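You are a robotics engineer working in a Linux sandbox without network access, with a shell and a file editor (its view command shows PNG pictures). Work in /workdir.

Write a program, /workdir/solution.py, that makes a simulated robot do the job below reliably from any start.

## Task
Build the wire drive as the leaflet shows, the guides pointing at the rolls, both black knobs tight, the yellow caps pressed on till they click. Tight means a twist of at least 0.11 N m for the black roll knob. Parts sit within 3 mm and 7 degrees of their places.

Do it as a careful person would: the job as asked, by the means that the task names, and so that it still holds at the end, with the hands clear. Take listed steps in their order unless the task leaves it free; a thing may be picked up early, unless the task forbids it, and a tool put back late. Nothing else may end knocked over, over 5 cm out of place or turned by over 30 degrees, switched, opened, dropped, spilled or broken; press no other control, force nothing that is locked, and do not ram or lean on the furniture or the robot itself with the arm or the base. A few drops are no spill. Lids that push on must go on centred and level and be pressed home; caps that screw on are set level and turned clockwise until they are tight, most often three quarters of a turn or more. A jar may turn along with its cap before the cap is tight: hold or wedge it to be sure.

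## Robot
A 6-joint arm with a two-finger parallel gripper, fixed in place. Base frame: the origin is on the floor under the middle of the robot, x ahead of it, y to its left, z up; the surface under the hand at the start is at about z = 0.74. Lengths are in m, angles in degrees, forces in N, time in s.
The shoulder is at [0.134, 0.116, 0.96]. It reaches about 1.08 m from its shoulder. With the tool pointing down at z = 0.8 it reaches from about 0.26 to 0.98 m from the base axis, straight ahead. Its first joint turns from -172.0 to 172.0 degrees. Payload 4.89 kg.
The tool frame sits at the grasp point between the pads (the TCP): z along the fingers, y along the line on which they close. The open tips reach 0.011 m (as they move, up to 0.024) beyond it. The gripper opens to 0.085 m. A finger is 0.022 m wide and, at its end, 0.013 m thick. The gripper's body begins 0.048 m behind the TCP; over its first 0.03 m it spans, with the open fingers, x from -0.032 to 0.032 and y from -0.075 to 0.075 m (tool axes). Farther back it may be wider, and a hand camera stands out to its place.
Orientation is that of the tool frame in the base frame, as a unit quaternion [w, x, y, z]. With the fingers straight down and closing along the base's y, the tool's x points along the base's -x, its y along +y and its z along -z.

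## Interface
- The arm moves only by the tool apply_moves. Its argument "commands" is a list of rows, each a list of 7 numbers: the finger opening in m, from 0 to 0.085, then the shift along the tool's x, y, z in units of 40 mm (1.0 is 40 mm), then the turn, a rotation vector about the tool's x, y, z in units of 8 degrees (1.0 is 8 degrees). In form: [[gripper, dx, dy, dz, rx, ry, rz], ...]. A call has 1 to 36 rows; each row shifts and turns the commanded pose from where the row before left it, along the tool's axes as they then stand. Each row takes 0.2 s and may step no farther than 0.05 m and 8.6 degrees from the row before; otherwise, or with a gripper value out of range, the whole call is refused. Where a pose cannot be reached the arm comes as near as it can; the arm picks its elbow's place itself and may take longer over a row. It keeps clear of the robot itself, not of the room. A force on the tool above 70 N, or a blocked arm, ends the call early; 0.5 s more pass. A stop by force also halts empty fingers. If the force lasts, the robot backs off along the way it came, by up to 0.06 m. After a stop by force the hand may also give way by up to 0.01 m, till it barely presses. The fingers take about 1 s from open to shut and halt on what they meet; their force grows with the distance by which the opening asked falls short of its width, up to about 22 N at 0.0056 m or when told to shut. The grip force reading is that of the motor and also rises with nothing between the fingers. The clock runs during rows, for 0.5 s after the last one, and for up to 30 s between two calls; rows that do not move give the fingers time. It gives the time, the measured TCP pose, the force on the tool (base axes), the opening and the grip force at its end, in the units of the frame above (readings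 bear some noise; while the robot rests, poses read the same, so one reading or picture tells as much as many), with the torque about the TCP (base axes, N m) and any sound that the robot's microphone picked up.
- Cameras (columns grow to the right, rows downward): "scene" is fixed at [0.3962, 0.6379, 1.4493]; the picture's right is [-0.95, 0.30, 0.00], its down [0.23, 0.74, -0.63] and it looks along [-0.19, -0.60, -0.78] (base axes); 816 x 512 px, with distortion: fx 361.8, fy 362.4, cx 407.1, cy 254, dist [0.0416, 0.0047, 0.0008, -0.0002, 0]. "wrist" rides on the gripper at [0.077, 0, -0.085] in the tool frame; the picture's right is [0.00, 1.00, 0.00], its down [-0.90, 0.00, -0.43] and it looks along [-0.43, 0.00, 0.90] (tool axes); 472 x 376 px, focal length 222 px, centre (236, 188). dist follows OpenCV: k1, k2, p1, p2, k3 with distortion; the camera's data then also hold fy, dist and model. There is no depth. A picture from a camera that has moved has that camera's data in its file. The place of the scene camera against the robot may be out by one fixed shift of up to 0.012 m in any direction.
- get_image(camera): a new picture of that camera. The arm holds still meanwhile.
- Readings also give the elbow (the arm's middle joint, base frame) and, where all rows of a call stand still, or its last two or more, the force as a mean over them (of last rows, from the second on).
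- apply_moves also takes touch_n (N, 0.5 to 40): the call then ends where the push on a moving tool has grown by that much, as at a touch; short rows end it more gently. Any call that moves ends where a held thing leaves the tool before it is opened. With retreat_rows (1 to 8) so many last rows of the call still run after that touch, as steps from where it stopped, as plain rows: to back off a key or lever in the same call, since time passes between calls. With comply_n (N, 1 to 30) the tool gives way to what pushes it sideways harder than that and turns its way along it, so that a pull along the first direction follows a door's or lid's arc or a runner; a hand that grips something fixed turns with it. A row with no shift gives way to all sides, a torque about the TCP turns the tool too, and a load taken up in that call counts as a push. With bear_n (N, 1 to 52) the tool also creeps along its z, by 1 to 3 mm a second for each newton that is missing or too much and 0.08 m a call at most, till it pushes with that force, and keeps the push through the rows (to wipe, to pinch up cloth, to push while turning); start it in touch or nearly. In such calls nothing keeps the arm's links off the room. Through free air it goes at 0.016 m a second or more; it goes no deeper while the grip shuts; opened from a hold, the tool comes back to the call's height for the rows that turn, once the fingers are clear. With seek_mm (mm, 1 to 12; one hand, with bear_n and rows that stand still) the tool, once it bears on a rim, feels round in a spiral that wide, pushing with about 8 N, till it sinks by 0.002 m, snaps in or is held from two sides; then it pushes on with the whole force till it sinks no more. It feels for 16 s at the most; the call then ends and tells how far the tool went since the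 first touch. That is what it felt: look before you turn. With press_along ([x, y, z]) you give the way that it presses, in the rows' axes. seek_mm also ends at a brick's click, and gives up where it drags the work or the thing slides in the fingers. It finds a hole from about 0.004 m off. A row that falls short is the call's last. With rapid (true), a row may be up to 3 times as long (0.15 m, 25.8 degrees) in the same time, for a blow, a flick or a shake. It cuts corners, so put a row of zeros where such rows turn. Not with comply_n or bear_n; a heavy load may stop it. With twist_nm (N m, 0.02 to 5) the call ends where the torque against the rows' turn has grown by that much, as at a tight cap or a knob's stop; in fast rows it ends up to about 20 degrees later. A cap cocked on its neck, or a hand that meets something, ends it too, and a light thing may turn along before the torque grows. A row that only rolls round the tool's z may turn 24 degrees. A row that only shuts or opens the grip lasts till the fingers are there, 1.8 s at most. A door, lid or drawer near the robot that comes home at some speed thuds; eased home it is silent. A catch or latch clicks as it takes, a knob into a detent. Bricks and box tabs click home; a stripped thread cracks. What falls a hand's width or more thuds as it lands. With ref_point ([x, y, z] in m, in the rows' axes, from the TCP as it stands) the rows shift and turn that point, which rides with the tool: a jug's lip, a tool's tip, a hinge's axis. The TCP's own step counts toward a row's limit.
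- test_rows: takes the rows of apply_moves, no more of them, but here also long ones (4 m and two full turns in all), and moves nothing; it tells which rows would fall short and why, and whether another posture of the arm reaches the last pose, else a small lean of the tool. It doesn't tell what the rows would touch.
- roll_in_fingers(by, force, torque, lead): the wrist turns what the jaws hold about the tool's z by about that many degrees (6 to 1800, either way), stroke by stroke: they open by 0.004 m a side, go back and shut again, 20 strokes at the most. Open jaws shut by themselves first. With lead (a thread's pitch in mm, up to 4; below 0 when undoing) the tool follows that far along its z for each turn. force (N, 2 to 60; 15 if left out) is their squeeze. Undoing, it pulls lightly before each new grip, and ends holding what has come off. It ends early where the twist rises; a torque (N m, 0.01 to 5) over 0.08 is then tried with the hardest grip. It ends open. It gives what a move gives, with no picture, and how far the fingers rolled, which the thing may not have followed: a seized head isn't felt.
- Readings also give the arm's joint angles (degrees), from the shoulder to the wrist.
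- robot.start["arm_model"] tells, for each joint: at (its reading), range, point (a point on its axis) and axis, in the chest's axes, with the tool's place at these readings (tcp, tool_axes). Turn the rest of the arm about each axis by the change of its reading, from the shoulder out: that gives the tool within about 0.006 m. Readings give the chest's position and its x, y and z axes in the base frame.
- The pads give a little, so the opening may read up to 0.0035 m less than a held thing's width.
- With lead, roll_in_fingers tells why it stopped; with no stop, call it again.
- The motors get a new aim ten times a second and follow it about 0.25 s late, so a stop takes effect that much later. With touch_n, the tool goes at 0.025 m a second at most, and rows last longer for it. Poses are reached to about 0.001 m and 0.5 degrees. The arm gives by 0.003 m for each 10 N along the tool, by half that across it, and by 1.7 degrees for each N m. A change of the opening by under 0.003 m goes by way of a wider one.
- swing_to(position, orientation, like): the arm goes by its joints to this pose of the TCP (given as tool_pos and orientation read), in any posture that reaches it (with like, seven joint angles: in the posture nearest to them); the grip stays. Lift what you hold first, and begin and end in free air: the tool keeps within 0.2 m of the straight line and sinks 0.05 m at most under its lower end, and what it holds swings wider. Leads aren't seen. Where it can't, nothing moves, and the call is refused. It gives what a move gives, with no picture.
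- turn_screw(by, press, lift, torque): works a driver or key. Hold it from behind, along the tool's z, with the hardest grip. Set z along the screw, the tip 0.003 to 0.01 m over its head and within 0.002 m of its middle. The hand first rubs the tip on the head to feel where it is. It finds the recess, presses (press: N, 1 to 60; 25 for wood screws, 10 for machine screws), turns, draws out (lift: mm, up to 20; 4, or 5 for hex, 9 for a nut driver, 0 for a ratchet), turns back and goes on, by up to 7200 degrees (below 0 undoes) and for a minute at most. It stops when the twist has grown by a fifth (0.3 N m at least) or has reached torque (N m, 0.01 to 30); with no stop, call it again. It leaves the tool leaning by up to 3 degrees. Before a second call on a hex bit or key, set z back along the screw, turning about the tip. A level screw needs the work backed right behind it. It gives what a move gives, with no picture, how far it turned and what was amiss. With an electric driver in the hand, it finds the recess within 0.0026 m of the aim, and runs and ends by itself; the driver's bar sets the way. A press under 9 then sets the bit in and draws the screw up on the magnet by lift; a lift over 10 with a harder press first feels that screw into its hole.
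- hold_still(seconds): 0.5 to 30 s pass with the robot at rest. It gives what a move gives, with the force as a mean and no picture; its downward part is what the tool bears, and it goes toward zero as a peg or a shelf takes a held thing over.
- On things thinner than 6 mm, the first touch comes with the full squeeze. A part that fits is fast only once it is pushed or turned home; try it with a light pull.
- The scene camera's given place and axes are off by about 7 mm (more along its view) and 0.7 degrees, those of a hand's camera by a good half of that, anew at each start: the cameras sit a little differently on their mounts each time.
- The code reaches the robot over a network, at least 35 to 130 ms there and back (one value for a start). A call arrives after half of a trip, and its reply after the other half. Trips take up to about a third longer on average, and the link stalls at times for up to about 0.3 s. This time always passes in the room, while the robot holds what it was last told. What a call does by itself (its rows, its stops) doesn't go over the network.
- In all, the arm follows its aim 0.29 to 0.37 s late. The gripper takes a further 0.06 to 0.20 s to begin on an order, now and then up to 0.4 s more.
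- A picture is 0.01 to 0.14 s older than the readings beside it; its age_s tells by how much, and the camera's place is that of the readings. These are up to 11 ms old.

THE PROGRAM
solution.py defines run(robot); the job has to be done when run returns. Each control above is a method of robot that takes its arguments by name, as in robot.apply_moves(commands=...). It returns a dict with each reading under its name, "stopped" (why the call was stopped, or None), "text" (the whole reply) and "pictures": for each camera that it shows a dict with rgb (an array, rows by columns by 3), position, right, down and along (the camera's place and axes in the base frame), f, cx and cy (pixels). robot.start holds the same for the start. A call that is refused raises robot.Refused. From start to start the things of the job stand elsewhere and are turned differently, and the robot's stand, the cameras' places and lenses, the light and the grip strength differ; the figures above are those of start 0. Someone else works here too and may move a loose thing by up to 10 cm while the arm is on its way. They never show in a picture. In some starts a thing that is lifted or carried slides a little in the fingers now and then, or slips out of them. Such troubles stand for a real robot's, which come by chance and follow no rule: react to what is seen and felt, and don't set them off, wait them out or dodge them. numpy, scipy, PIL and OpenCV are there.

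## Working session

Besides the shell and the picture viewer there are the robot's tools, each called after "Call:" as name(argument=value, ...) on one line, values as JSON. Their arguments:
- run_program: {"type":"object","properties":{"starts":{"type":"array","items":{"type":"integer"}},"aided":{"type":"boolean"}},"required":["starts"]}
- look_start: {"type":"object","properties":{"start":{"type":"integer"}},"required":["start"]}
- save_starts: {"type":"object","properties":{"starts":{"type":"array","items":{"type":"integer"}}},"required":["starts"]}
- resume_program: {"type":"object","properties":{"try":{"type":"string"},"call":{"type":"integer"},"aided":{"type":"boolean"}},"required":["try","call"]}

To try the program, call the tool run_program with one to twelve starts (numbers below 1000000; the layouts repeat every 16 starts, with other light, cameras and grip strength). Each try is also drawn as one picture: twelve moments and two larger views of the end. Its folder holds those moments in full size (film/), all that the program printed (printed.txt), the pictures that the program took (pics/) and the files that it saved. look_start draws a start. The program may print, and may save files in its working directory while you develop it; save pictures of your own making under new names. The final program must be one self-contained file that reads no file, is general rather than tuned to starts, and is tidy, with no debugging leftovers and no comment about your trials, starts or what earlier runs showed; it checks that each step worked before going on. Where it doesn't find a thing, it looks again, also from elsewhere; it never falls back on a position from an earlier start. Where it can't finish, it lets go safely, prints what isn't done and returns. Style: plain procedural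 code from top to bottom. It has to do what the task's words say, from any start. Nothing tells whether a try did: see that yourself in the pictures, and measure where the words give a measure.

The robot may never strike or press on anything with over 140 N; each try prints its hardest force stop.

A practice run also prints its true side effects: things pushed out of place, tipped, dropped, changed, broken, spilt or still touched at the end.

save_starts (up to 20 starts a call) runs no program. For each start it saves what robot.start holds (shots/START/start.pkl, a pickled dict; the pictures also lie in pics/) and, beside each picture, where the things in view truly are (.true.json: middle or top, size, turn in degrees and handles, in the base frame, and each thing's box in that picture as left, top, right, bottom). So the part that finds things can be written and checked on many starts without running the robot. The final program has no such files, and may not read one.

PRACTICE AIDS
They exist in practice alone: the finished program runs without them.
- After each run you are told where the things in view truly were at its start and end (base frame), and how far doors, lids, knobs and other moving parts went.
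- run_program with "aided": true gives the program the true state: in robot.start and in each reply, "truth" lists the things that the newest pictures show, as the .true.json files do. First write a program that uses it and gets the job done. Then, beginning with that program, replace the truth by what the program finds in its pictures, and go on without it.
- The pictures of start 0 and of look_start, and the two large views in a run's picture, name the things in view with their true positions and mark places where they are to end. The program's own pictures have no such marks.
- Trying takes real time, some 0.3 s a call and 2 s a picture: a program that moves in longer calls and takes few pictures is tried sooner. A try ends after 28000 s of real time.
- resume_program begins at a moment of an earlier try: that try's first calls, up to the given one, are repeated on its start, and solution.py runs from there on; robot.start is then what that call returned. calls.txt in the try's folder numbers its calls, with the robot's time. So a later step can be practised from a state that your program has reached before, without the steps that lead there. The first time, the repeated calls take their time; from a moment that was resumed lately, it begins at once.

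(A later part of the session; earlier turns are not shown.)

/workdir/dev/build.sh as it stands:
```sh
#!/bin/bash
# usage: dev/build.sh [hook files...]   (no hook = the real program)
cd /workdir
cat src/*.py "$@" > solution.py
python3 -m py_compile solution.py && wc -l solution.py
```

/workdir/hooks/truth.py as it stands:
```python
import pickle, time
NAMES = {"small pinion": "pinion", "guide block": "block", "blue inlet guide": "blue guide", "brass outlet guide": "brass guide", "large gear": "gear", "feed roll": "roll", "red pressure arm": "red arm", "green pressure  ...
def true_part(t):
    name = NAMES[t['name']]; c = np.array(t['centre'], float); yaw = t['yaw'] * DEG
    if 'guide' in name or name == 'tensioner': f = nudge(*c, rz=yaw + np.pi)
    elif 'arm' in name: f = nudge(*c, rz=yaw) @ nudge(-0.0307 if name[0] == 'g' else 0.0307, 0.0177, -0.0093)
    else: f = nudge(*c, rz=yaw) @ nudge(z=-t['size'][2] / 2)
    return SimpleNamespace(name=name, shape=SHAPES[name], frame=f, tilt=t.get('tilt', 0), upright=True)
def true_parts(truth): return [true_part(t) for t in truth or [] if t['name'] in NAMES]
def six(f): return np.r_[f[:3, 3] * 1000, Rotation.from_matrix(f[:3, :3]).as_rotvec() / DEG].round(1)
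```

```bash
cd /workdir; cat dev/slips.py; ls runs | tail -30; grep -n -B14 -A14 "left the tool" runs/029_start132/log.txt | cut -c1-220 | tail -90
```

```text
import re,glob,sys
for f in sorted(sum([glob.glob(a+'/log.txt') for a in sys.argv[1:]],[])):
    L=open(f).read().split('\n')
    for i,l in enumerate(L):
        if 'apply_moves' in l and 'left the tool' in l:
            name=next((re.search(r'(?:inspect|STRAY) ([a-z ]+?)(?:\*| \[| True)',m).group(1) for m in L[i::-1] if re.search(r'inspect |STRAY [a-z ]+ True',m)),'?')
            pick=next((re.search(r'-> [a-z *]+(\[.*?\])',m).group(1) for m in L[i::-1] if re.search(r'inspect .*-> [a-z]',m)),'?')
            nxt=next((m for m in L[i:] if re.search(r'(EXAM|STRAY) '+name+' True|DONE|GAVE',m)),'')
            print(f[5:-8],l.split()[0],name,'from',pick,'at',re.search(r'uv (\[.*?\])',l).group(1),'row',re.search(r'row (\d+)',l).group(1),'->',' '.join(re.sub(r'true-est.*|s0\S+|sc\S+','',nxt).split()[2:]))
022_start119
022_start120
022_start121
022_start122
022_start125
022_start126
028_start200
028_start201
028_start202
028_start203
028_start204
028_start205
028_start206
028_start207
028_start208
028_start209
028_start210
028_start211
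029_start130
029_start131
029_start132
029_start133
029_start134
029_start135
029_start136
029_start137
029_start138
029_start139
029_start140
029_start141
27- 263.3 #108   STRAY block True False [-51.  26.   8.] s0.53 sc0.00 lean91 true-est(tool) [ 0.7 -0.5 -0.6] dyaw -22 tilt=90
28- 263.3 #108   grip FETCH lean91 t30 w14 o18 m-15
29- 289.4 #109   follow True true-est(tool) [-0.9  0.5  0.2] dyaw -22 tilt=90
30- 295.1 #113   hold slid 0.2 turned 0.6 s0.39 op13.8 true-est(tool) [-0.4  0.2 -0.5] dyaw -22 tilt=90
31- 308.8 #117       apply_moves {'touch_n': 3} uv [215.   6. -49.] op 0.0138 F [1.3, -1.0, 0.2] stopped in row 8: the force on the tool changed by as much as was asked; the commanded pose now lies on the row's line, as 
32- 314.5 #119   put down [201.  28. -52.]
33- 339.9 #129   EXAM block True True [204.  25. -56.] s0.62 sc0.00 lean0 true-est(tool) [-0.4  0.8  0. ] dyaw -2 tilt=0
34- 339.9 #129 inspect block [201.  28.] f0.60 s0.39 c0.00 v1.00 q7.5 -> block [204.  25.] f0.60 s0.62 c0.00 v1.00 q11.8 true-est(tool) [-0.4  0.8  0. ] dyaw -2 tilt=0
35- 339.9 #129   grip final lean0 t0 w14 o28 m17
36- 348.3 #131   follow True true-est(tool) [ 0.2  0.6 -0.1] dyaw -1 tilt=0
37- 354.5 #135   hold slid 0.2 turned 0.4 s0.56 op14.0 true-est(tool) [ 0.4  1.3 -0.2] dyaw 0 tilt=0
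38- 361.6 #138   hold slid 0.3 turned 0.7 s0.60 op14.0 true-est(tool) [ 1.8 -0.6 -0.7] dyaw -0 tilt=0
39- 364.5 #141       apply_moves {'touch_n': 4} uv [-0. 19. 37.] op 0.014 F [-0.8, -0.3, 0.2] stopped in row 3: the force on the tool changed by as much as was asked; the commanded pose now lies on the row's line, as far
40- 366.1 #141   lowered [ 0.6  0.4 -0.2  0.   0.1 -0.2]
--
88- 678.5 #262 inspect gear [-389.  127.] f0.52 s0.55 c0.00 v1.00 q8.1 -> gear [-389.  127.] f0.60 s0.56 c0.00 v1.00 q10.6 true-est(tool) [-1.1 -0.2 -0.2] dyaw 0 tilt=0
89- 678.5 #262   grip final lean0 t0 w18 o32 m17
90- 687.8 #264   follow True true-est(tool) [-0.7 -0.3 -0.4] dyaw 0 tilt=0
91- 695.4 #269   hold slid 0.2 turned 0.6 s0.46 op17.6 true-est(tool) [-1.1  0.2 -0.1] dyaw 0 tilt=0
92- 704.5 #272   hold slid 0.2 turned 0.2 s0.56 op17.6 true-est(tool) [ 0.6 -0.7  0.9] dyaw 0 tilt=0
93- 708.8 #276       apply_moves {'touch_n': 4} uv [31. -1. 47.] op 0.0176 F [1.2, -0.5, -1.6] stopped in row 7: the force on the tool changed by as much as was asked; the commanded pose now lies on the row's line, as fa
94- 710.8 #277       apply_moves {'bear_n': 8, 'seek_mm': 3} uv [30.  0. 36.] op 0.0173 F [-0.2, 0.0, 1.0] the tool went since the first touch: [0.0009, 0.0005, -0.0003] | stopped in row 3: it sank and bears again, or is
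95- 717.6 #277   lowered [ 0.8 -0.3  0.3 -0.5  0.6  0.5]
96- 721.0 #280   SEAT gear True s0.61 mm1.3 [ 0.5 -0.3  0.7  0.1] true-est(tool) [ 0.9 -0.2 -0.4] dyaw 0 tilt=0
97- 721.0 #280 DONE gear cpu 211
98- 726.4 #282 inspect roll [-449.  -60.] f0.63 s0.75 c0.00 v1.00 q12.4 -> roll [-449.  -60.] f0.52 s0.46 c0.00 v1.00 q7.6 true-est(tool) [ 0.4  0.9 -0.2] dyaw 0 tilt=0
99- 726.4 #282   grip final lean0 t0 w37 o51 m17
100- 730.5 #284   follow True true-est(tool) [ 0.3  1.1 -0.2] dyaw 0 tilt=0
101- 738.0 #289   hold slid 0.8 turned 0.8 s0.37 op35.6 true-est(tool) [-0.5  1.3 -0.2] dyaw 0 tilt=0
102: 739.3 #291       apply_moves {} uv [-294.  -37.   84.] op 0.0001 F [0.5, -1.0, 0.0] heard: thud | stopped in row 9: the held thing left the tool; the commanded pose is now the measured one
103: 741.9 #291 !! fit_part the arm was stopped on its way: stopped in row 9: the held thing left the tool; the commanded pose is now the measured one 
104- 775.8 #304   EXAM roll True True [395. -88. -66.] s0.73 sc0.00 lean0 true-est(tool) [-0.4  0.6 -0.1] dyaw 0 tilt=0
105- 775.8 #304 inspect roll [395. -88.] f0.57 s0.79 c0.00 v1.00 q12.1 -> roll [395. -88.] f0.60 s0.73 c0.00 v1.00 q13.8 true-est(tool) [-0.4  0.6 -0.1] dyaw 0 tilt=0
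106- 775.8 #304   grip final lean0 t0 w37 o51 m17
107- 784.7 #306   follow True true-est(tool) [-0.5  0.5 -0.2] dyaw 0 tilt=0
108- 795.0 #313   hold slid 0.3 turned 1.2 s0.58 op36.7 true-est(tool) [-0.3  0.2 -0.4] dyaw 0 tilt=0
109- 804.0 #316   hold slid 0.6 turned 0.3 s0.67 op36.7 true-est(tool) [ 1.1  0.2 -0.4] dyaw 0 tilt=0
110- 809.7 #321       apply_moves {'touch_n': 4} uv [-34.  -0.  36.] op 0.0367 F [1.2, -0.2, 0.4] stopped in row 6: the force on the tool changed by as much as was asked; the commanded pose now lies on the row's line, as
111- 811.9 #321   lowered [ 0.1  0.   0.5  0.8 -0.9 -0. ]
112- 815.5 #324   SEAT roll True s0.72 mm1.5 [-0.4 -0.1  0.7  0.3] true-est(tool) [ 1.9 -0.  -0.7] dyaw 0 tilt=0
113- 815.5 #324 DONE roll cpu 227
114- 840.8 #334   EXAM roll True True [-439.  -57.  -66.] s0.70 sc0.00 lean0 true-est(tool) [-1.3  0.   0.1] dyaw 0 tilt=0
115- 840.8 #334 inspect roll [-440.  -56.] f0.63 s0.55 c0.00 v1.00 q10.1 -> roll [-439.  -57.] f0.60 s0.70 c0.00 v1.00 q13.3 true-est(tool) [-1.3  0.   0.1] dyaw 0 tilt=0
116- 840.8 #334   grip final lean0 t0 w37 o51 m17
117- 851.0 #336   follow True true-est(tool) [-1.4 -0.2 -0.2] dyaw 0 tilt=0
--
176-1183.1 #491   hold slid 0.1 turned 0.3 s0.49 op25.1 true-est(tool) [ 1.6  0.3 -1.1] dyaw 0 tilt=0
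177-1188.7 #496       apply_moves {'touch_n': 4} uv [-32.  -0.  62.] op 0.0251 F [0.6, 0.8, 0.1] stopped in row 2: the force on the tool changed by as much as was asked; the commanded pose now lies on the row's line, as 
178-1190.1 #496   lowered [-0.3  0.3  6.5  0.1  0.1  0.1]
179-1193.8 #498       apply_moves {'touch_n': 7} uv [-33.  -1.  61.] op 0.0251 F [-0.1, -0.7, -0.7] stopped in row 6: the force on the tool changed by as much as was asked; the commanded pose now lies on the row's line, 
180-1195.8 #498   thread [0.1 0.1 6. ]
181-1195.8 #499       roll_in_fingers {'by': 1800, 'force': 15, 'torque': 0.16, 'lead': 1.0} uv [-33.  -1.  59.] op 0.036 F [-0.1, 0.2, -0.4] fingers rolled: 930.0 | strokes: 6
182-1260.9 #501       roll_in_fingers {'by': 1800, 'force': 15, 'torque': 0.16, 'lead': 1.0} uv [-33.  -0.  58.] op 0.0377 F [-0.3, 0.4, -1.0] fingers rolled: 900.0 | strokes: 6
183-1326.2 #503       roll_in_fingers {'by': 1800, 'force': 15, 'torque': 0.16, 'lead': 1.0} uv [-33.  -1.  56.] op 0.0377 F [0.1, -0.6, 0.9] fingers rolled: 206.0 | strokes: 4 | stopped: the twist at the wrist rose to t
184-1365.4 #506       apply_moves {'twist_nm': 0.12} uv [-33.  -1.  55.] op 0.0247 F [0.8, -0.1, 0.6] stopped in row 3: the torque grew by the amount asked; the commanded pose is now the measured one
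185-1370.9 #509 DONE knob cpu 292
186-1373.4 #511 inspect red arm [-212.   15.] f0.72 s0.52 c0.00 v1.00 q8.9 -> red arm [-212.   15.] f0.77 s0.54 c0.00 v1.00 q10.0 true-est(tool) [1.  0.6 0. ] dyaw -1 tilt=0
187-1373.4 #511   grip final lean0 t0 w14 o28 m14
188-1382.2 #513   follow True true-est(tool) [-1.6 -0.6  0. ] dyaw -1 tilt=0
189-1389.6 #518   hold slid 0.3 turned 0.7 s0.49 op15.6 true-est(tool) [-1.9 -0.2  0.9] dyaw 0 tilt=0
190:1391.0 #520       apply_moves {} uv [-183.   26.   84.] op 0.0 F [0.3, 0.3, 0.8] stopped in row 8: the held thing left the tool; the commanded pose is now the measured one
191:1393.1 #520 !! bring_over the arm was stopped on its way: stopped in row 8: the held thing left the tool; the commanded pose is now the measured one 
192-1424.9 #533   EXAM red arm True False [-229.  -47.  -63.] s0.57 sc0.00 lean175 true-est(tool) [-0.9  0.5 -0.1] dyaw -0 tilt=175
193-1424.9 #533 inspect red arm* [-228.  -47.] f0.84 s0.63 c0.01 v1.00 q11.5 -> red arm* [-229.  -47.] f0.60 s0.57 c0.00 v1.00 q10.7 true-est(tool) [-0.9  0.5 -0.1] dyaw -0 tilt=175
194-1424.9 #533   grip FETCH lean175 t-52 w28 o42 m-38
195-1452.1 #534   follow True true-est(tool) [-0.3  0.4 -0.9] dyaw -0 tilt=175
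196-1460.6 #540   hold slid 0.4 turned 1.3 s0.56 op29.4 true-est(tool) [-0.5  1.  -1.2] dyaw 1 tilt=175
197-1472.5 #544       apply_moves {'touch_n': 3} uv [-253.    2.  -22.] op 0.0294 F [0.2, -0.5, 0.3] stopped in row 8: the force on the tool changed by as much as was asked; the commanded pose now lies on the row's line,
198-1478.3 #546   put down [-239.   19.  -45.]
199-1502.1 #556   EXAM red arm True False [-239.   21.  -49.] s0.51 sc0.00 lean90 true-est(tool) [-0.4  0.6 -0.6] dyaw -0 tilt=90
200-1502.1 #556 inspect red arm* [-239.   19.] f0.60 s0.56 c0.00 v1.00 q10.7 -> red arm* [-239.   21.] f0.60 s0.51 c0.00 v1.00 q9.6 true-est(tool) [-0.4  0.6 -0.6] dyaw -0 tilt=90
201-1502.1 #556   grip FETCH lean90 t15 w28 o42 m-0
202-1534.6 #557   follow True true-est(tool) [-0.6  0.5 -0.6] dyaw -0 tilt=90
203-1543.1 #563   hold slid 0.6 turned 0.5 s0.39 op29.5 true-est(tool) [-1.  -0.1 -0.3] dyaw -1 tilt=90
204:1544.5 #565       apply_moves {} uv [-231.   14.   84.] op 0.0 F [0.6, -0.1, 0.9] heard: thud | stopped in row 13: the held thing left the tool; the commanded pose is now the measured one
205:1547.7 #565 !! put_down the arm was stopped on its way: stopped in row 13: the held thing left the tool; the commanded pose is now the measured one 
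206-1580.5 #582   STRAY red arm False None [-314. -561. -803.] s0.00 sc0.00 lean0 
207-1596.9 #584 survey (-0.11, 0.03, -20, 0.28, 35, 15) 7 
208-1603.9 #586 survey (0, -0.06, 60, 0.26, 30, 10) 7 
209-1615.6 #589 survey (0.11, 0.03, 140, 0.28, 35, 15) 7 
210-1624.0 #591 survey (0.1, 0.16, 130, 0.26, 10, 0) 7 
211-1628.6 #593 survey (-0.1, 0.16, -10, 0.26, 10, 0) 7 
212-1638.2 #595 survey (-0.39, 0.03, 60, 0.35, 8, 0) 7 
213-1644.9 #597 survey (-0.15, 0.03, 60, 0.35, 8, 0) 7 
214-1650.7 #599 survey (0.15, 0.03, 60, 0.35, 8, 0) 8 
215-1657.7 #601 survey (0.39, 0.03, 60, 0.35, 8, 0) 8 
216-1664.8 #603 survey (0.33, 0.22, 60, 0.33, 12, 0) 8 
217-1673.1 #605 survey (0, 0.22, 60, 0.33, 5, -5) 8 
218-1678.3 #607 survey (-0.33, 0.22, 60, 0.33, 12, 0) 8 
219-1684.6 #609 survey (-0.55, -0.04, 85, 0.26, 15, 0) 8 
```

```bash
cd /workdir; dev/build.sh hooks/truth.py hooks/log.py; wc -l solution.py
```

```text
1782 solution.py
1782 solution.py
```

Call:
run_program(starts=[121,212,213,214,215,216,217,218,219,220,221,222], aided=true)

```text
start 121: the program ran to its end; ended at 1643 s after 618 calls; force stops 0; side effects: none; picture: runs/030_start121/film.png
truly, at the start (base frame, m): small pinion middle [0.618, -0.063, 0.75], turned -148.0 degrees; guide block middle [0.836, 0.188, 0.756], turned -135.0 degrees; blue inlet guide middle [0.851, -0.072, 0.747], turned 42.0 degrees; brass outlet guide middle [0.641, -0.346, 0.747], turned 93.0 degrees; large gear middle [0.806, -0.27, 0.751], turned -46.0 degrees; feed roll middle [0.743, -0.009, 0.746], turned -125.0 degrees; red pressure arm middle [0.777, -0.131, 0.749], turned 2.0 degrees; orange tensioner middle [0.378, -0.476, 0.747], turned 0.0 degrees; large gear middle [0.396, -0.329, 0.751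], turned -136.0 degrees; feed roll middle [0.28, -0.388, 0.746], turned -124.0 degrees; green pressure arm middle [0.511, -0.363, 0.749], turned 107.0 degrees; orange tensioner middle [0.415, -0.22, 0.747], turned -51.0 degrees; black roll knob middle [0.71, 0.072, 0.749], turned 171.0 degrees; yellow pivot cap middle [0.972, 0.055, 0.747], turned -30.0 degrees; black roll knob middle [0.278, -0.49, 0.749], turned -178.0 degrees; yellow pivot cap middle [0.502, -0.484, 0.747], turned -21.0 degrees
truly, at the end (base frame, m): small pinion middle [0.551, -0.169, 0.822], turned -149.0 degrees; guide block middle [0.579, -0.197, 0.828], turned -135.0 degrees; blue inlet guide middle [0.851, -0.072, 0.747], turned 42.0 degrees; brass outlet guide middle [0.641, -0.346, 0.747], turned 93.0 degrees; large gear middle [0.543, -0.207, 0.823], turned 31.0 degrees; feed roll middle [0.743, -0.009, 0.746], turned -125.0 degrees; red pressure arm middle [0.777, -0.131, 0.749], turned 2.0 degrees; orange tensioner middle [0.378, -0.476, 0.747], turned 0.0 degrees; large gear middle [0.588, -0.161, 0.823], turned -38.0 degrees; feed roll middle [0.28, -0.388, 0.746], turned -124.0 degrees; green pressure arm middle [0.511, -0.363, 0.749], turned 107.0 degrees; orange tensioner middle [0.415, -0.22, 0.747], turned -51.0 degrees; black roll knob middle [0.71, 0.072, 0.749], turned 171.0 degrees; yellow pivot cap middle [0.972, 0.055, 0.747], turned -30.0 degrees; black roll knob middle [0.278, -0.49, 0.749], turned -178.0 degrees; yellow pivot cap middle [0.502, -0.484, 0.747], turned -21.0 degrees
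Setback: the fingers did not shut on the pinion
Setback: the roll was not found
Setback: the roll was not found
Setback: the roll was not found
Setback: the roll was not found
Setback: the fingers met something beside the roll
Setback: the fingers met something beside the roll
Setback: the fingers did not shut on the roll
Setback: the fingers met something beside the roll
Setback: the roll lies where it can't be gripped
Setback: the roll lies where it can't be gripped
Setback: the roll lies where it can't be gripped
Setback: the fingers did not shut on the roll
Stopped, as the roll could not be fitted. Not fitted: roll, roll, blue guide, brass guide, knob, knob, red arm, green arm, tensioner, tensioner, cap, cap

start 212: the program ran to its end; ended at 1186 s after 456 calls; force stops 0; side effects: none; picture: runs/030_start212/film.png
truly, at the start (base frame, m): small pinion middle [0.447, -0.255, 0.75], turned 49.0 degrees; guide block middle [0.763, -0.232, 0.756], turned 59.0 degrees; blue inlet guide middle [0.654, -0.151, 0.747], turned -29.0 degrees; brass outlet guide middle [0.633, -0.457, 0.747], turned 90.0 degrees; large gear middle [0.657, 0.059, 0.751], turned 153.0 degrees; feed roll middle [0.47, 0.119, 0.746], turned -44.0 degrees; red pressure arm middle [0.545, -0.118, 0.749], turned -49.0 degrees; orange tensioner middle [0.752, -0.465, 0.747], turned 85.0 degrees; large gear middle [0.466, -0.492, 0.751], turned 152.0 degrees; feed roll middle [0.442, -0.725, 0.746], turned 16.0 degrees; green pressure arm middle [0.804, -0.741, 0.749], turned 3.0 degrees; orange tensioner middle [0.76, -0.657, 0.747], turned -20.0 degrees; black roll knob middle [0.49, 0.003, 0.749], turned -71.0 degrees; yellow pivot cap middle [0.586, -0.009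, 0.747], turned -173.0 degrees; black roll knob middle [0.632, -0.684, 0.749], turned 44.0 degrees; yellow pivot cap middle [0.495, -0.663, 0.747], turned 75.0 degrees
truly, at the end (base frame, m): small pinion middle [0.509, -0.33, 0.822], turned 10.0 degrees; guide block middle [0.548, -0.33, 0.828], turned 90.0 degrees; blue inlet guide middle [0.548, -0.246, 0.828], turned 90.0 degrees; brass outlet guide middle [0.548, -0.414, 0.828], turned -90.0 degrees; large gear middle [0.53, -0.362, 0.823], turned 64.0 degrees; feed roll middle [0.53, -0.363, 0.828], turned -124.0 degrees; red pressure arm middle [0.576, -0.284, 0.832], turned -88.0 degrees; orange tensioner middle [0.624, -0.4, 0.83], turned 0.0 degrees; large gear middle [0.53, -0.298, 0.823], turned 126.0 degrees; feed roll middle [0.53, -0.298, 0.828], turned 4.0 degrees; green pressure arm middle [0.576, -0.377, 0.832], turned -91.0 degrees; orange tensioner middle [0.624, -0.259, 0.83], turned 0.0 degrees; black roll knob middle [0.53, -0.298, 0.844], turned -97.0 degrees; yellow pivot cap middle [0.594, -0.346, 0.846], turned 168.0 degrees; black roll knob middle [0.53, -0.362, 0.844], turned 29.0 degrees; yellow pivot cap middle [0.594, -0.314, 0.846], turned 105.0 degrees
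Setback: the gear is no longer where it was seen
Setback: the arm was stopped on its way: stopped in row 3: the held thing left the tool; the commanded pose is now the measured one
The wire drive is built.

start 213: the program ran to its end; ended at 1259 s after 480 calls; force stops 0; side effects: none; picture: runs/030_start213/film.png
truly, at the start (base frame, m): small pinion middle [0.125, 0.887, 0.75], turned 60.0 degrees; guide block middle [-0.005, 0.676, 0.756], turned 85.0 degrees; blue inlet guide middle [0.399, 0.727, 0.747], turned 145.0 degrees; brass outlet guide middle [0.574, 0.453, 0.747], turned -163.0 degrees; large gear middle [-0.065, 0.775, 0.751], turned 99.0 degrees; feed roll middle [0.17, 0.676, 0.746], turned 109.0 degrees; red pressure arm middle [0.281, 0.779, 0.749], turned -44.0 degrees; orange tensioner middle [0.508, 0.473, 0.747], turned -147.0 degrees; large gear middle [0.355, 0.343, 0.751], turned -83.0 degrees; feed roll middle [0.591, 0.247, 0.746], turned 156.0 degrees; green pressure arm middle [0.617, 0.117, 0.749], turned -178.0 degrees; orange tensioner middle [0.598, 0.349, 0.747], turned -78.0 degrees; black roll knob middle [0.103, 0.624, 0.749], turned 124.0 degrees; yellow pivot cap middle [0.198, 0.611, 0.747], turned 55.0 degrees; black roll knob middle [0.501, 0.23, 0.749], turned 175.0 degrees; yellow pivot cap middle [0.724, 0.183, 0.747], turned -112.0 degrees
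truly, at the end (base frame, m): small pinion middle [0.31, 0.48, 0.822], turned 25.0 degrees; guide block middle [0.338, 0.509, 0.828], turned 135.0 degrees; blue inlet guide middle [0.279, 0.567, 0.828], turned 135.0 degrees; brass outlet guide middle [0.398, 0.449, 0.828], turned -45.0 degrees; large gear middle [0.347, 0.472, 0.823], turned -25.0 degrees; feed roll middle [0.348, 0.472, 0.828], turned 87.0 degrees; red pressure arm middle [0.324, 0.56, 0.832], turned -43.0 degrees; orange tensioner middle [0.441, 0.513, 0.83], turned 45.0 degrees; large gear middle [0.303, 0.518, 0.823], turned 4.0 degrees; feed roll middle [0.303, 0.518, 0.828], turned -90.0 degrees; green pressure arm middle [0.391, 0.494, 0.832], turned -46.0 degrees; orange tensioner middle [0.343, 0.612, 0.83], turned 45.0 degrees; black roll knob middle [0.348, 0.472, 0.844], turned 131.0 degrees; yellow pivot cap middle [0.359, 0.552, 0.846], turned 145.0 degrees; black roll knob middle [0.303, 0.518, 0.844], turned -173.0 degrees; yellow pivot cap middle [0.382, 0.529, 0.846], turned -14.0 degrees
Setback: the pinion does not seem to be in its seat
Setback: the arm was stopped on its way: stopped in row 2: the held thing left the tool; the commanded pose is now the measured one
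Setback: the arm was stopped on its way: stopped in row 13: the held thing left the tool; the commanded pose is now the measured one
The wire drive is built.

start 214: the program ran to its end; ended at 1188 s after 460 calls; force stops 0; side effects: none; picture: runs/030_start214/film.png
truly, at the start (base frame, m): small pinion middle [0.218, 0.8, 0.75], turned -169.0 degrees; guide block middle [0.408, 0.753, 0.756], turned 132.0 degrees; blue inlet guide middle [0.357, 0.793, 0.747], turned 114.0 degrees; brass outlet guide middle [0.722, 0.508, 0.747], turned -159.0 degrees; large gear middle [0.337, 0.882, 0.751], turned -176.0 degrees; feed roll middle [0.19, 0.667, 0.746], turned -34.0 degrees; red pressure arm middle [0.511, 0.697, 0.749], turned 61.0 degrees; orange tensioner middle [0.741, 0.357, 0.747], turned 8.0 degrees; large gear middle [0.682, 0.446, 0.751], turned 40.0 degrees; feed roll middle [0.578, 0.281, 0.746], turned -16.0 degrees; green pressure arm middle [0.474, 0.401, 0.749], turned 81.0 degrees; orange tensioner middle [0.663, 0.227, 0.747], turned -152.0 degrees; black roll knob middle [0.178, 0.852, 0.749], turned 119.0 degrees; yellow pivot cap middle [0.256, 0.881, 0.747], turned -127.0 degrees; black roll knob middle [0.599, 0.437, 0.749], turned 26.0 degrees; yellow pivot cap middle [0.76, 0.284, 0.747], turned -54.0 degrees
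truly, at the end (base frame, m): small pinion middle [0.381, 0.55, 0.822], turned 167.0 degrees; guide block middle [0.409, 0.579, 0.828], turned 135.0 degrees; blue inlet guide middle [0.35, 0.638, 0.828], turned 135.0 degrees; brass outlet guide middle [0.468, 0.519, 0.828], turned -45.0 degrees; large gear middle [0.419, 0.543, 0.823], turned 76.0 degrees; feed roll middle [0.374, 0.589, 0.828], turned 12.0 degrees; red pressure arm middle [0.395, 0.631, 0.832], turned -44.0 degrees; orange tensioner middle [0.413, 0.682, 0.83], turned 45.0 degrees; large gear middle [0.373, 0.589, 0.823], turned 134.0 degrees; feed roll middle [0.419, 0.543, 0.828], turned -70.0 degrees; green pressure arm middle [0.461, 0.565, 0.832], turned -46.0 degrees; orange tensioner middle [0.512, 0.583, 0.83], turned 45.0 degrees; black roll knob middle [0.373, 0.588, 0.844], turned 72.0 degrees; yellow pivot cap middle [0.43, 0.622, 0.846], turned -154.0 degrees; black roll knob middle [0.419, 0.543, 0.844], turned 70.0 degrees; yellow pivot cap middle [0.453, 0.6, 0.846], turned 30.0 degrees
Setback: the red arm has slid in the fingers
Setback: the green arm did not go into its seat
The wire drive is built.

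start 215: the program ran to its end; ended at 1163 s after 423 calls; force stops 0; side effects: none; picture: runs/030_start215/film.png
truly, at the start (base frame, m): small pinion middle [0.221, 0.673, 0.75], turned 168.0 degrees; guide block middle [0.299, 0.776, 0.756], turned 37.0 degrees; blue inlet guide middle [0.517, 0.81, 0.747], turned -85.0 degrees; brass outlet guide middle [0.651, 0.527, 0.747], turned 112.0 degrees; large gear middle [0.286, 0.56, 0.751], turned 45.0 degrees; feed roll middle [0.232, 0.803, 0.746], turned 33.0 degrees; red pressure arm middle [0.414, 0.715, 0.749], turned 108.0 degrees; orange tensioner middle [0.534, 0.657, 0.747], turned 44.0 degrees; large gear middle [0.525, 0.403, 0.751], turned -152.0 degrees; feed roll middle [0.622, 0.232, 0.746], turned 177.0 degrees; green pressure arm middle [0.875, 0.307, 0.749], turned -171.0 degrees; orange tensioner middle [0.575, 0.465, 0.747], turned -66.0 degrees; black roll knob middle [0.109, 0.769, 0.749], turned -66.0 degrees; yellow pivot cap middle [0.351, 0.76, 0.747], turned -158.0 degrees; black roll knob middle [0.635, 0.383, 0.749], turned -146.0 degrees; yellow pivot cap middle [0.717, 0.504, 0.747], turned -123.0 degrees
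truly, at the end (base frame, m): small pinion middle [0.416, 0.515, 0.822], turned 143.0 degrees; guide block middle [0.445, 0.543, 0.828], turned -45.0 degrees; blue inlet guide middle [0.386, 0.603, 0.828], turned 135.0 degrees; brass outlet guide middle [0.504, 0.484, 0.828], turned -45.0 degrees; large gear middle [0.454, 0.507, 0.823], turned -36.0 degrees; feed roll middle [0.409, 0.553, 0.828], turned 0.0 degrees; red pressure arm middle [0.431, 0.596, 0.832], turned -44.0 degrees; orange tensioner middle [0.548, 0.548, 0.83], turned 45.0 degrees; large gear middle [0.409, 0.553, 0.823], turned 3.0 degrees; feed roll middle [0.453, 0.508, 0.828], turned -149.0 degrees; green pressure arm middle [0.496, 0.53, 0.832], turned -47.0 degrees; orange tensioner middle [0.449, 0.647, 0.83], turned 45.0 degrees; black roll knob middle [0.454, 0.508, 0.844], turned -80.0 degrees; yellow pivot cap middle [0.488, 0.564, 0.846], turned 147.0 degrees; black roll knob middle [0.409, 0.553, 0.844], turned -157.0 degrees; yellow pivot cap middle [0.465, 0.587, 0.846], turned -118.0 degrees
The wire drive is built.

start 216: the program ran to its end; ended at 1108 s after 431 calls; force stops 0; side effects: none; picture: runs/030_start216/film.png
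truly, at the start (base frame, m): small pinion middle [0.802, -0.516, 0.75], turned -67.0 degrees; guide block middle [0.831, -0.287, 0.756], turned 38.0 degrees; blue inlet guide middle [0.774, -0.419, 0.747], turned 23.0 degrees; brass outlet guide middle [0.596, -0.833, 0.747], turned -119.0 degrees; large gear middle [0.965, -0.366, 0.751], turned -16.0 degrees; feed roll middle [0.882, -0.075, 0.746], turned -37.0 degrees; red pressure arm middle [0.639, -0.298, 0.749], turned -121.0 degrees; orange tensioner middle [0.544, -0.579, 0.747], turned 48.0 degrees; large gear middle [0.54, -0.709, 0.751], turned 64.0 degrees; feed roll middle [0.374, -0.603, 0.746], turned 131.0 degrees; green pressure arm middle [0.457, -0.53, 0.749], turned -11.0 degrees; orange tensioner middle [0.461, -0.777, 0.747], turned -18.0 degrees; black roll knob middle [0.729, -0.186, 0.749], turned 101.0 degrees; yellow pivot cap middle [0.891, -0.242, 0.747], turned -143.0 degrees; black roll knob middle [0.318, -0.707, 0.749], turned -64.0 degrees; yellow pivot cap middle [0.22, -0.704, 0.747], turned -85.0 degrees
truly, at the end (base frame, m): small pinion middle [0.586, -0.417, 0.822], turned -63.0 degrees; guide block middle [0.615, -0.444, 0.828], turned 45.0 degrees; blue inlet guide middle [0.674, -0.385, 0.828], turned 45.0 degrees; brass outlet guide middle [0.555, -0.504, 0.828], turned -135.0 degrees; large gear middle [0.579, -0.454, 0.823], turned -114.0 degrees; feed roll middle [0.579, -0.454, 0.828], turned -142.0 degrees; red pressure arm middle [0.667, -0.431, 0.832], turned -134.0 degrees; orange tensioner middle [0.717, -0.449, 0.83], turned -45.0 degrees; large gear middle [0.623, -0.409, 0.823], turned 162.0 degrees; feed roll middle [0.623, -0.41, 0.828], turned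 150.0 degrees; green pressure arm middle [0.601, -0.497, 0.832], turned -136.0 degrees; orange tensioner middle [0.618, -0.548, 0.83], turned -45.0 degrees; black roll knob middle [0.578, -0.454, 0.844], turned 123.0 degrees; yellow pivot cap middle [0.635, -0.488, 0.846], turned -116.0 degrees; black roll knob middle [0.624, -0.409, 0.844], turned -51.0 degrees; yellow pivot cap middle [0.658, -0.465, 0.846], turned -42.0 degrees
The wire drive is built.

start 217: the program ran to its end; ended at 1221 s after 469 calls; force stops 0; side effects: none; picture: runs/030_start217/film.png
truly, at the start (base frame, m): small pinion middle [0.618, -0.063, 0.75], turned -148.0 degrees; guide block middle [0.836, 0.188, 0.756], turned -135.0 degrees; blue inlet guide middle [0.851, -0.072, 0.747], turned 42.0 degrees; brass outlet guide middle [0.641, -0.346, 0.747], turned 93.0 degrees; large gear middle [0.806, -0.27, 0.751], turned -46.0 degrees; feed roll middle [0.743, -0.009, 0.746], turned -125.0 degrees; red pressure arm middle [0.777, -0.131, 0.749], turned 2.0 degrees; orange tensioner middle [0.378, -0.476, 0.747], turned 0.0 degrees; large gear middle [0.396, -0.329, 0.751], turned -136.0 degrees; feed roll middle [0.28, -0.388, 0.746], turned -124.0 degrees; green pressure arm middle [0.511, -0.363, 0.749], turned 107.0 degrees; orange tensioner middle [0.415, -0.22, 0.747], turned -51.0 degrees; black roll knob middle [0.71, 0.072, 0.749], turned 171.0 degrees; yellow pivot cap middle [0.972, 0.055, 0.747], turned -30.0 degrees; black roll knob middle [0.278, -0.49, 0.749], turned -178.0 degrees; yellow pivot cap middle [0.502, -0.484, 0.747], turned -21.0 degrees
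truly, at the end (base frame, m): small pinion middle [0.551, -0.169, 0.822], turned 133.0 degrees; guide block middle [0.579, -0.197, 0.828], turned -135.0 degrees; blue inlet guide middle [0.638, -0.138, 0.828], turned 45.0 degrees; brass outlet guide middle [0.52, -0.256, 0.828], turned -135.0 degrees; large gear middle [0.543, -0.206, 0.823], turned 29.0 degrees; feed roll middle [0.589, -0.161, 0.828], turned -87.0 degrees; red pressure arm middle [0.632, -0.183, 0.832], turned -134.0 degrees; orange tensioner middle [0.682, -0.201, 0.83], turned -45.0 degrees; large gear middle [0.589, -0.161, 0.823], turned -37.0 degrees; feed roll middle [0.544, -0.206, 0.828], turned -11.0 degrees; green pressure arm middle [0.565, -0.249, 0.832], turned -136.0 degrees; orange tensioner middle [0.583, -0.3, 0.83], turned -45.0 degrees; black roll knob middle [0.543, -0.206, 0.844], turned 173.0 degrees; yellow pivot cap middle [0.6, -0.24, 0.846], turned -34.0 degrees; black roll knob middle [0.588, -0.161, 0.844], turned -160.0 degrees; yellow pivot cap middle [0.622, -0.218, 0.846], turned 3.0 degrees
Setback: the arm was stopped on its way: stopped in row 2: the held thing left the tool; the commanded pose is now the measured one
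Setback: the roll has slid in the fingers
Setback: the knob is no longer where it was seen
The wire drive is built.

start 218: the program ran to its end; ended at 1165 s after 453 calls; force stops 0; side effects: none; picture: runs/030_start218/film.png
truly, at the start (base frame, m): small pinion middle [0.203, 0.509, 0.75], turned -14.0 degrees; guide block middle [0.351, 0.804, 0.756], turned 94.0 degrees; blue inlet guide middle [0.232, 0.658, 0.747], turned -111.0 degrees; brass outlet guide middle [0.633, 0.346, 0.747], turned 149.0 degrees; large gear middle [0.165, 0.575, 0.751], turned 152.0 degrees; feed roll middle [0.096, 0.641, 0.746], turned 130.0 degrees; red pressure arm middle [0.526, 0.559, 0.749], turned -20.0 degrees; orange tensioner middle [0.35, 0.312, 0.747], turned -19.0 degrees; large gear middle [0.444, 0.32, 0.751], turned 15.0 degrees; feed roll middle [0.58, 0.264, 0.746], turned 158.0 degrees; green pressure arm middle [0.555, 0.454, 0.749], turned -128.0 degrees; orange tensioner middle [0.709, 0.392, 0.747], turned 52.0 degrees; black roll knob middle [0.062, 0.776, 0.749], turned 144.0 degrees; black roll knob middle [0.524, 0.18, 0.749], turned 99.0 degrees; yellow pivot cap middle [0.636, 0.091, 0.747], turned -152.0 degrees
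truly, at the end (base frame, m): small pinion middle [0.345, 0.445, 0.822], turned -8.0 degrees; guide block middle [0.374, 0.473, 0.828], turned 135.0 degrees; blue inlet guide middle [0.315, 0.532, 0.828], turned 134.0 degrees; brass outlet guide middle [0.433, 0.413, 0.828], turned -46.0 degrees; large gear middle [0.338, 0.483, 0.823], turned -153.0 degrees; feed roll middle [0.338, 0.483, 0.828], turned 173.0 degrees; red pressure arm middle [0.36, 0.525, 0.832], turned -44.0 degrees; orange tensioner middle [0.477, 0.477, 0.83], turned 45.0 degrees; large gear middle [0.383, 0.437, 0.823], turned 9.0 degrees; feed roll middle [0.383, 0.437, 0.828], turned -166.0 degrees; green pressure arm middle [0.426, 0.459, 0.832], turned -47.0 degrees; orange tensioner middle [0.378, 0.576, 0.83], turned 45.0 degrees; black roll knob middle [0.383, 0.437, 0.844], turned 141.0 degrees; yellow pivot cap middle [0.394, 0.516, 0.846], turned -163.0 degrees; black roll knob middle [0.338, 0.482, 0.844], turned 111.0 degrees; yellow pivot cap middle [0.417, 0.494, 0.846], turned -178.0 degrees
Setback: the brass guide has slid in the fingers
Setback: the arm was stopped on its way: stopped in row 1: the held thing left the tool; the commanded pose is now the measured one
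The wire drive is built.

start 219: the program ran to its end; ended at 1293 s after 484 calls; force stops 0; side effects: none; picture: runs/030_start219/film.png
truly, at the start (base frame, m): small pinion middle [0.351, 0.686, 0.75], turned -118.0 degrees; guide block middle [0.307, 0.494, 0.756], turned 106.0 degrees; blue inlet guide middle [0.477, 0.591, 0.747], turned -141.0 degrees; brass outlet guide middle [0.645, 0.351, 0.747], turned 170.0 degrees; large gear middle [0.287, 0.419, 0.751], turned -114.0 degrees; feed roll middle [0.204, 0.585, 0.746], turned 125.0 degrees; red pressure arm middle [0.165, 0.753, 0.749], turned 36.0 degrees; orange tensioner middle [0.575, 0.506, 0.747], turned -158.0 degrees; large gear middle [0.818, 0.372, 0.751], turned -179.0 degrees; feed roll middle [0.621, 0.182, 0.746], turned -140.0 degrees; green pressure arm middle [0.551, 0.286, 0.749], turned -114.0 degrees; orange tensioner middle [0.811, 0.177, 0.747], turned -106.0 degrees; black roll knob middle [0.43, 0.608, 0.749], turned -74.0 degrees; yellow pivot cap middle [0.27, 0.551, 0.747], turned 122.0 degrees; black roll knob middle [0.599, 0.105, 0.749], turned -121.0 degrees; yellow pivot cap middle [0.739, 0.299, 0.747], turned -71.0 degrees
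truly, at the end (base frame, m): small pinion middle [0.416, 0.374, 0.822], turned -144.0 degrees; guide block middle [0.444, 0.402, 0.828], turned 135.0 degrees; blue inlet guide middle [0.385, 0.461, 0.828], turned 135.0 degrees; brass outlet guide middle [0.504, 0.343, 0.828], turned -45.0 degrees; large gear middle [0.409, 0.411, 0.823], turned 163.0 degrees; feed roll middle [0.409, 0.411, 0.828], turned 180.0 degrees; red pressure arm middle [0.431, 0.455, 0.832], turned -44.0 degrees; orange tensioner middle [0.449, 0.505, 0.83], turned 45.0 degrees; large gear middle [0.454, 0.367, 0.823], turned 110.0 degrees; feed roll middle [0.454, 0.367, 0.828], turned -174.0 degrees; green pressure arm middle [0.497, 0.388, 0.832], turned -47.0 degrees; orange tensioner middle [0.548, 0.406, 0.83], turned 45.0 degrees; black roll knob middle [0.409, 0.412, 0.844], turned -101.0 degrees; yellow pivot cap middle [0.488, 0.423, 0.846], turned 68.0 degrees; black roll knob middle [0.454, 0.366, 0.844], turned -32.0 degrees; yellow pivot cap middle [0.465, 0.446, 0.846], turned -45.0 degrees
Setback: the fingers did not shut on the knob
Setback: the green arm does not seem to be in its seat
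Setback: the tensioner does not seem to be in its seat
The wire drive is built.

start 220: the program ran to its end; ended at 1151 s after 422 calls; force stops 0; side effects: none; picture: runs/030_start220/film.png
truly, at the start (base frame, m): small pinion middle [0.744, 0.347, 0.75], turned 16.0 degrees; guide block middle [0.669, 0.387, 0.756], turned -114.0 degrees; blue inlet guide middle [0.834, 0.353, 0.747], turned 72.0 degrees; brass outlet guide middle [0.895, -0.116, 0.747], turned -165.0 degrees; large gear middle [0.841, 0.469, 0.751], turned 25.0 degrees; feed roll middle [0.72, 0.514, 0.746], turned 39.0 degrees; red pressure arm middle [0.93, 0.12, 0.749], turned 35.0 degrees; orange tensioner middle [0.907, -0.025, 0.747], turned 106.0 degrees; large gear middle [0.701, -0.057, 0.751], turned 111.0 degrees; feed roll middle [0.674, -0.189, 0.746], turned -36.0 degrees; green pressure arm middle [0.799, -0.134, 0.749], turned -104.0 degrees; orange tensioner middle [0.848, 0.027, 0.747], turned -95.0 degrees; black roll knob middle [0.794, 0.62, 0.749], turned -160.0 degrees; yellow pivot cap middle [0.704, 0.591, 0.747], turned 78.0 degrees; black roll knob middle [0.795, -0.289, 0.749], turned 146.0 degrees; yellow pivot cap middle [0.897, -0.196, 0.747], turned 39.0 degrees
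truly, at the end (base frame, m): small pinion middle [0.709, 0.17, 0.822], turned 110.0 degrees; guide block middle [0.749, 0.169, 0.828], turned -89.0 degrees; blue inlet guide middle [0.748, 0.254, 0.828], turned 90.0 degrees; brass outlet guide middle [0.748, 0.086, 0.828], turned -90.0 degrees; large gear middle [0.73, 0.202, 0.823], turned 84.0 degrees; feed roll middle [0.729, 0.201, 0.828], turned 83.0 degrees; red pressure arm middle [0.775, 0.217, 0.832], turned -88.0 degrees; orange tensioner middle [0.825, 0.1, 0.83], turned 0.0 degrees; large gear middle [0.73, 0.138, 0.823], turned -72.0 degrees; feed roll middle [0.729, 0.138, 0.828], turned -7.0 degrees; green pressure arm middle [0.776, 0.123, 0.832], turned -91.0 degrees; orange tensioner middle [0.824, 0.24, 0.83], turned 0.0 degrees; black roll knob middle [0.73, 0.138, 0.844], turned -158.0 degrees; yellow pivot cap middle [0.794, 0.186, 0.846], turned 109.0 degrees; black roll knob middle [0.73, 0.202, 0.844], turned 149.0 degrees; yellow pivot cap middle [0.794, 0.154, 0.846], turned 110.0 degrees
Setback: the pinion has slid in the fingers
Setback: the arm was stopped on its way: stopped in row 8: the held thing left the tool; the commanded pose is now the measured one
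The wire drive is built.

start 221: the program ran to its end; ended at 999 s after 386 calls; force stops 0; side effects: none; picture: runs/030_start221/film.png
truly, at the start (base frame, m): small pinion middle [0.184, 0.495, 0.75], turned 167.0 degrees; guide block middle [0.174, 0.654, 0.756], turned 139.0 degrees; blue inlet guide middle [0.281, 0.741, 0.747], turned 121.0 degrees; brass outlet guide middle [0.526, 0.463, 0.747], turned 77.0 degrees; large gear middle [0.25, 0.841, 0.751], turned -39.0 degrees; feed roll middle [-0.059, 0.673, 0.746], turned 83.0 degrees; red pressure arm middle [0.086, 0.62, 0.749], turned -77.0 degrees; orange tensioner middle [0.584, 0.2, 0.747], turned 42.0 degrees; large gear middle [0.515, 0.368, 0.751], turned -52.0 degrees; feed roll middle [0.467, 0.148, 0.746], turned -41.0 degrees; green pressure arm middle [0.436, 0.267, 0.749], turned -103.0 degrees; orange tensioner middle [0.644, 0.259, 0.747], turned -88.0 degrees; black roll knob middle [0.038, 0.786, 0.749], turned -9.0 degrees; yellow pivot cap middle [0.221, 0.678, 0.747], turned 110.0 degrees; black roll knob middle [0.555, 0.258, 0.749], turned -16.0 degrees; yellow pivot cap middle [0.6, 0.403, 0.747], turned 39.0 degrees
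truly, at the end (base frame, m): small pinion middle [0.31, 0.409, 0.822], turned -148.0 degrees; guide block middle [0.338, 0.438, 0.828], turned 135.0 degrees; blue inlet guide middle [0.279, 0.497, 0.828], turned 135.0 degrees; brass outlet guide middle [0.397, 0.378, 0.828], turned -45.0 degrees; large gear middle [0.302, 0.447, 0.823], turned 17.0 degrees; feed roll middle [0.348, 0.402, 0.828], turned -32.0 degrees; red pressure arm middle [0.325, 0.49, 0.832], turned -44.0 degrees; orange tensioner middle [0.441, 0.442, 0.83], turned 45.0 degrees; large gear middle [0.348, 0.402, 0.823], turned -118.0 degrees; feed roll middle [0.302, 0.448, 0.828], turned 70.0 degrees; green pressure arm middle [0.391, 0.424, 0.832], turned -46.0 degrees; orange tensioner middle [0.343, 0.54, 0.83], turned 45.0 degrees; black roll knob middle [0.348, 0.402, 0.844], turned -7.0 degrees; yellow pivot cap middle [0.359, 0.481, 0.846], turned 84.0 degrees; black roll knob middle [0.303, 0.447, 0.844], turned -3.0 degrees; yellow pivot cap middle [0.382, 0.458, 0.846], turned 94.0 degrees
The wire drive is built.

start 222: the program ran to its end; ended at 1339 s after 503 calls; force stops 0; side effects: none; picture: runs/030_start222/film.png
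truly, at the start (base frame, m): small pinion middle [0.462, 0.126, 0.75], turned -32.0 degrees; guide block middle [0.443, 0.298, 0.756], turned -177.0 degrees; blue inlet guide middle [0.713, 0.222, 0.747], turned -26.0 degrees; brass outlet guide middle [0.642, -0.326, 0.747], turned -148.0 degrees; large gear middle [0.718, 0.352, 0.751], turned -58.0 degrees; feed roll middle [0.54, 0.22, 0.746], turned -79.0 degrees; red pressure arm middle [0.712, 0.075, 0.749], turned -103.0 degrees; orange tensioner middle [0.717, -0.409, 0.747], turned -67.0 degrees; large gear middle [0.507, -0.125, 0.751], turned 143.0 degrees; feed roll middle [0.507, -0.387, 0.746], turned 103.0 degrees; green pressure arm middle [0.703, -0.123, 0.749], turned -145.0 degrees; orange tensioner middle [0.61, -0.147, 0.747], turned 112.0 degrees; black roll knob middle [0.542, 0.274, 0.749], turned -10.0 degrees; yellow pivot cap middle [0.588, 0.333, 0.747], turned -95.0 degrees; black roll knob middle [0.551, -0.292, 0.749], turned -122.0 degrees; yellow pivot cap middle [0.632, -0.206, 0.747], turned 7.0 degrees
truly, at the end (base frame, m): small pinion middle [0.509, 0.02, 0.822], turned -12.0 degrees; guide block middle [0.549, 0.02, 0.828], turned -90.0 degrees; blue inlet guide middle [0.549, 0.104, 0.828], turned 90.0 degrees; brass outlet guide middle [0.548, -0.064, 0.828], turned -90.0 degrees; large gear middle [0.53, 0.052, 0.823], turned 88.0 degrees; feed roll middle [0.529, 0.052, 0.828], turned 120.0 degrees; red pressure arm middle [0.576, 0.066, 0.832], turned -89.0 degrees; orange tensioner middle [0.624, -0.05, 0.83], turned 0.0 degrees; large gear middle [0.53, -0.012, 0.823], turned -8.0 degrees; feed roll middle [0.529, -0.011, 0.828], turned 73.0 degrees; green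 pressure arm middle [0.575, -0.027, 0.832], turned -92.0 degrees; orange tensioner middle [0.624, 0.09, 0.83], turned -1.0 degrees; black roll knob middle [0.53, -0.012, 0.844], turned 3.0 degrees; yellow pivot cap middle [0.594, 0.004, 0.846], turned -165.0 degrees; black roll knob middle [0.53, 0.052, 0.844], turned -104.0 degrees; yellow pivot cap middle [0.594, 0.036, 0.846], turned 26.0 degrees
Setback: the arm was stopped on its way: stopped in row 3: the held thing left the tool; the commanded pose is now the measured one
Setback: the fingers did not shut on the gear
Setback: the arm was stopped on its way: stopped in row 1: the held thing left the tool; the commanded pose is now the measured one
Setback: the green arm does not seem to be in its seat
The wire drive is built.
```

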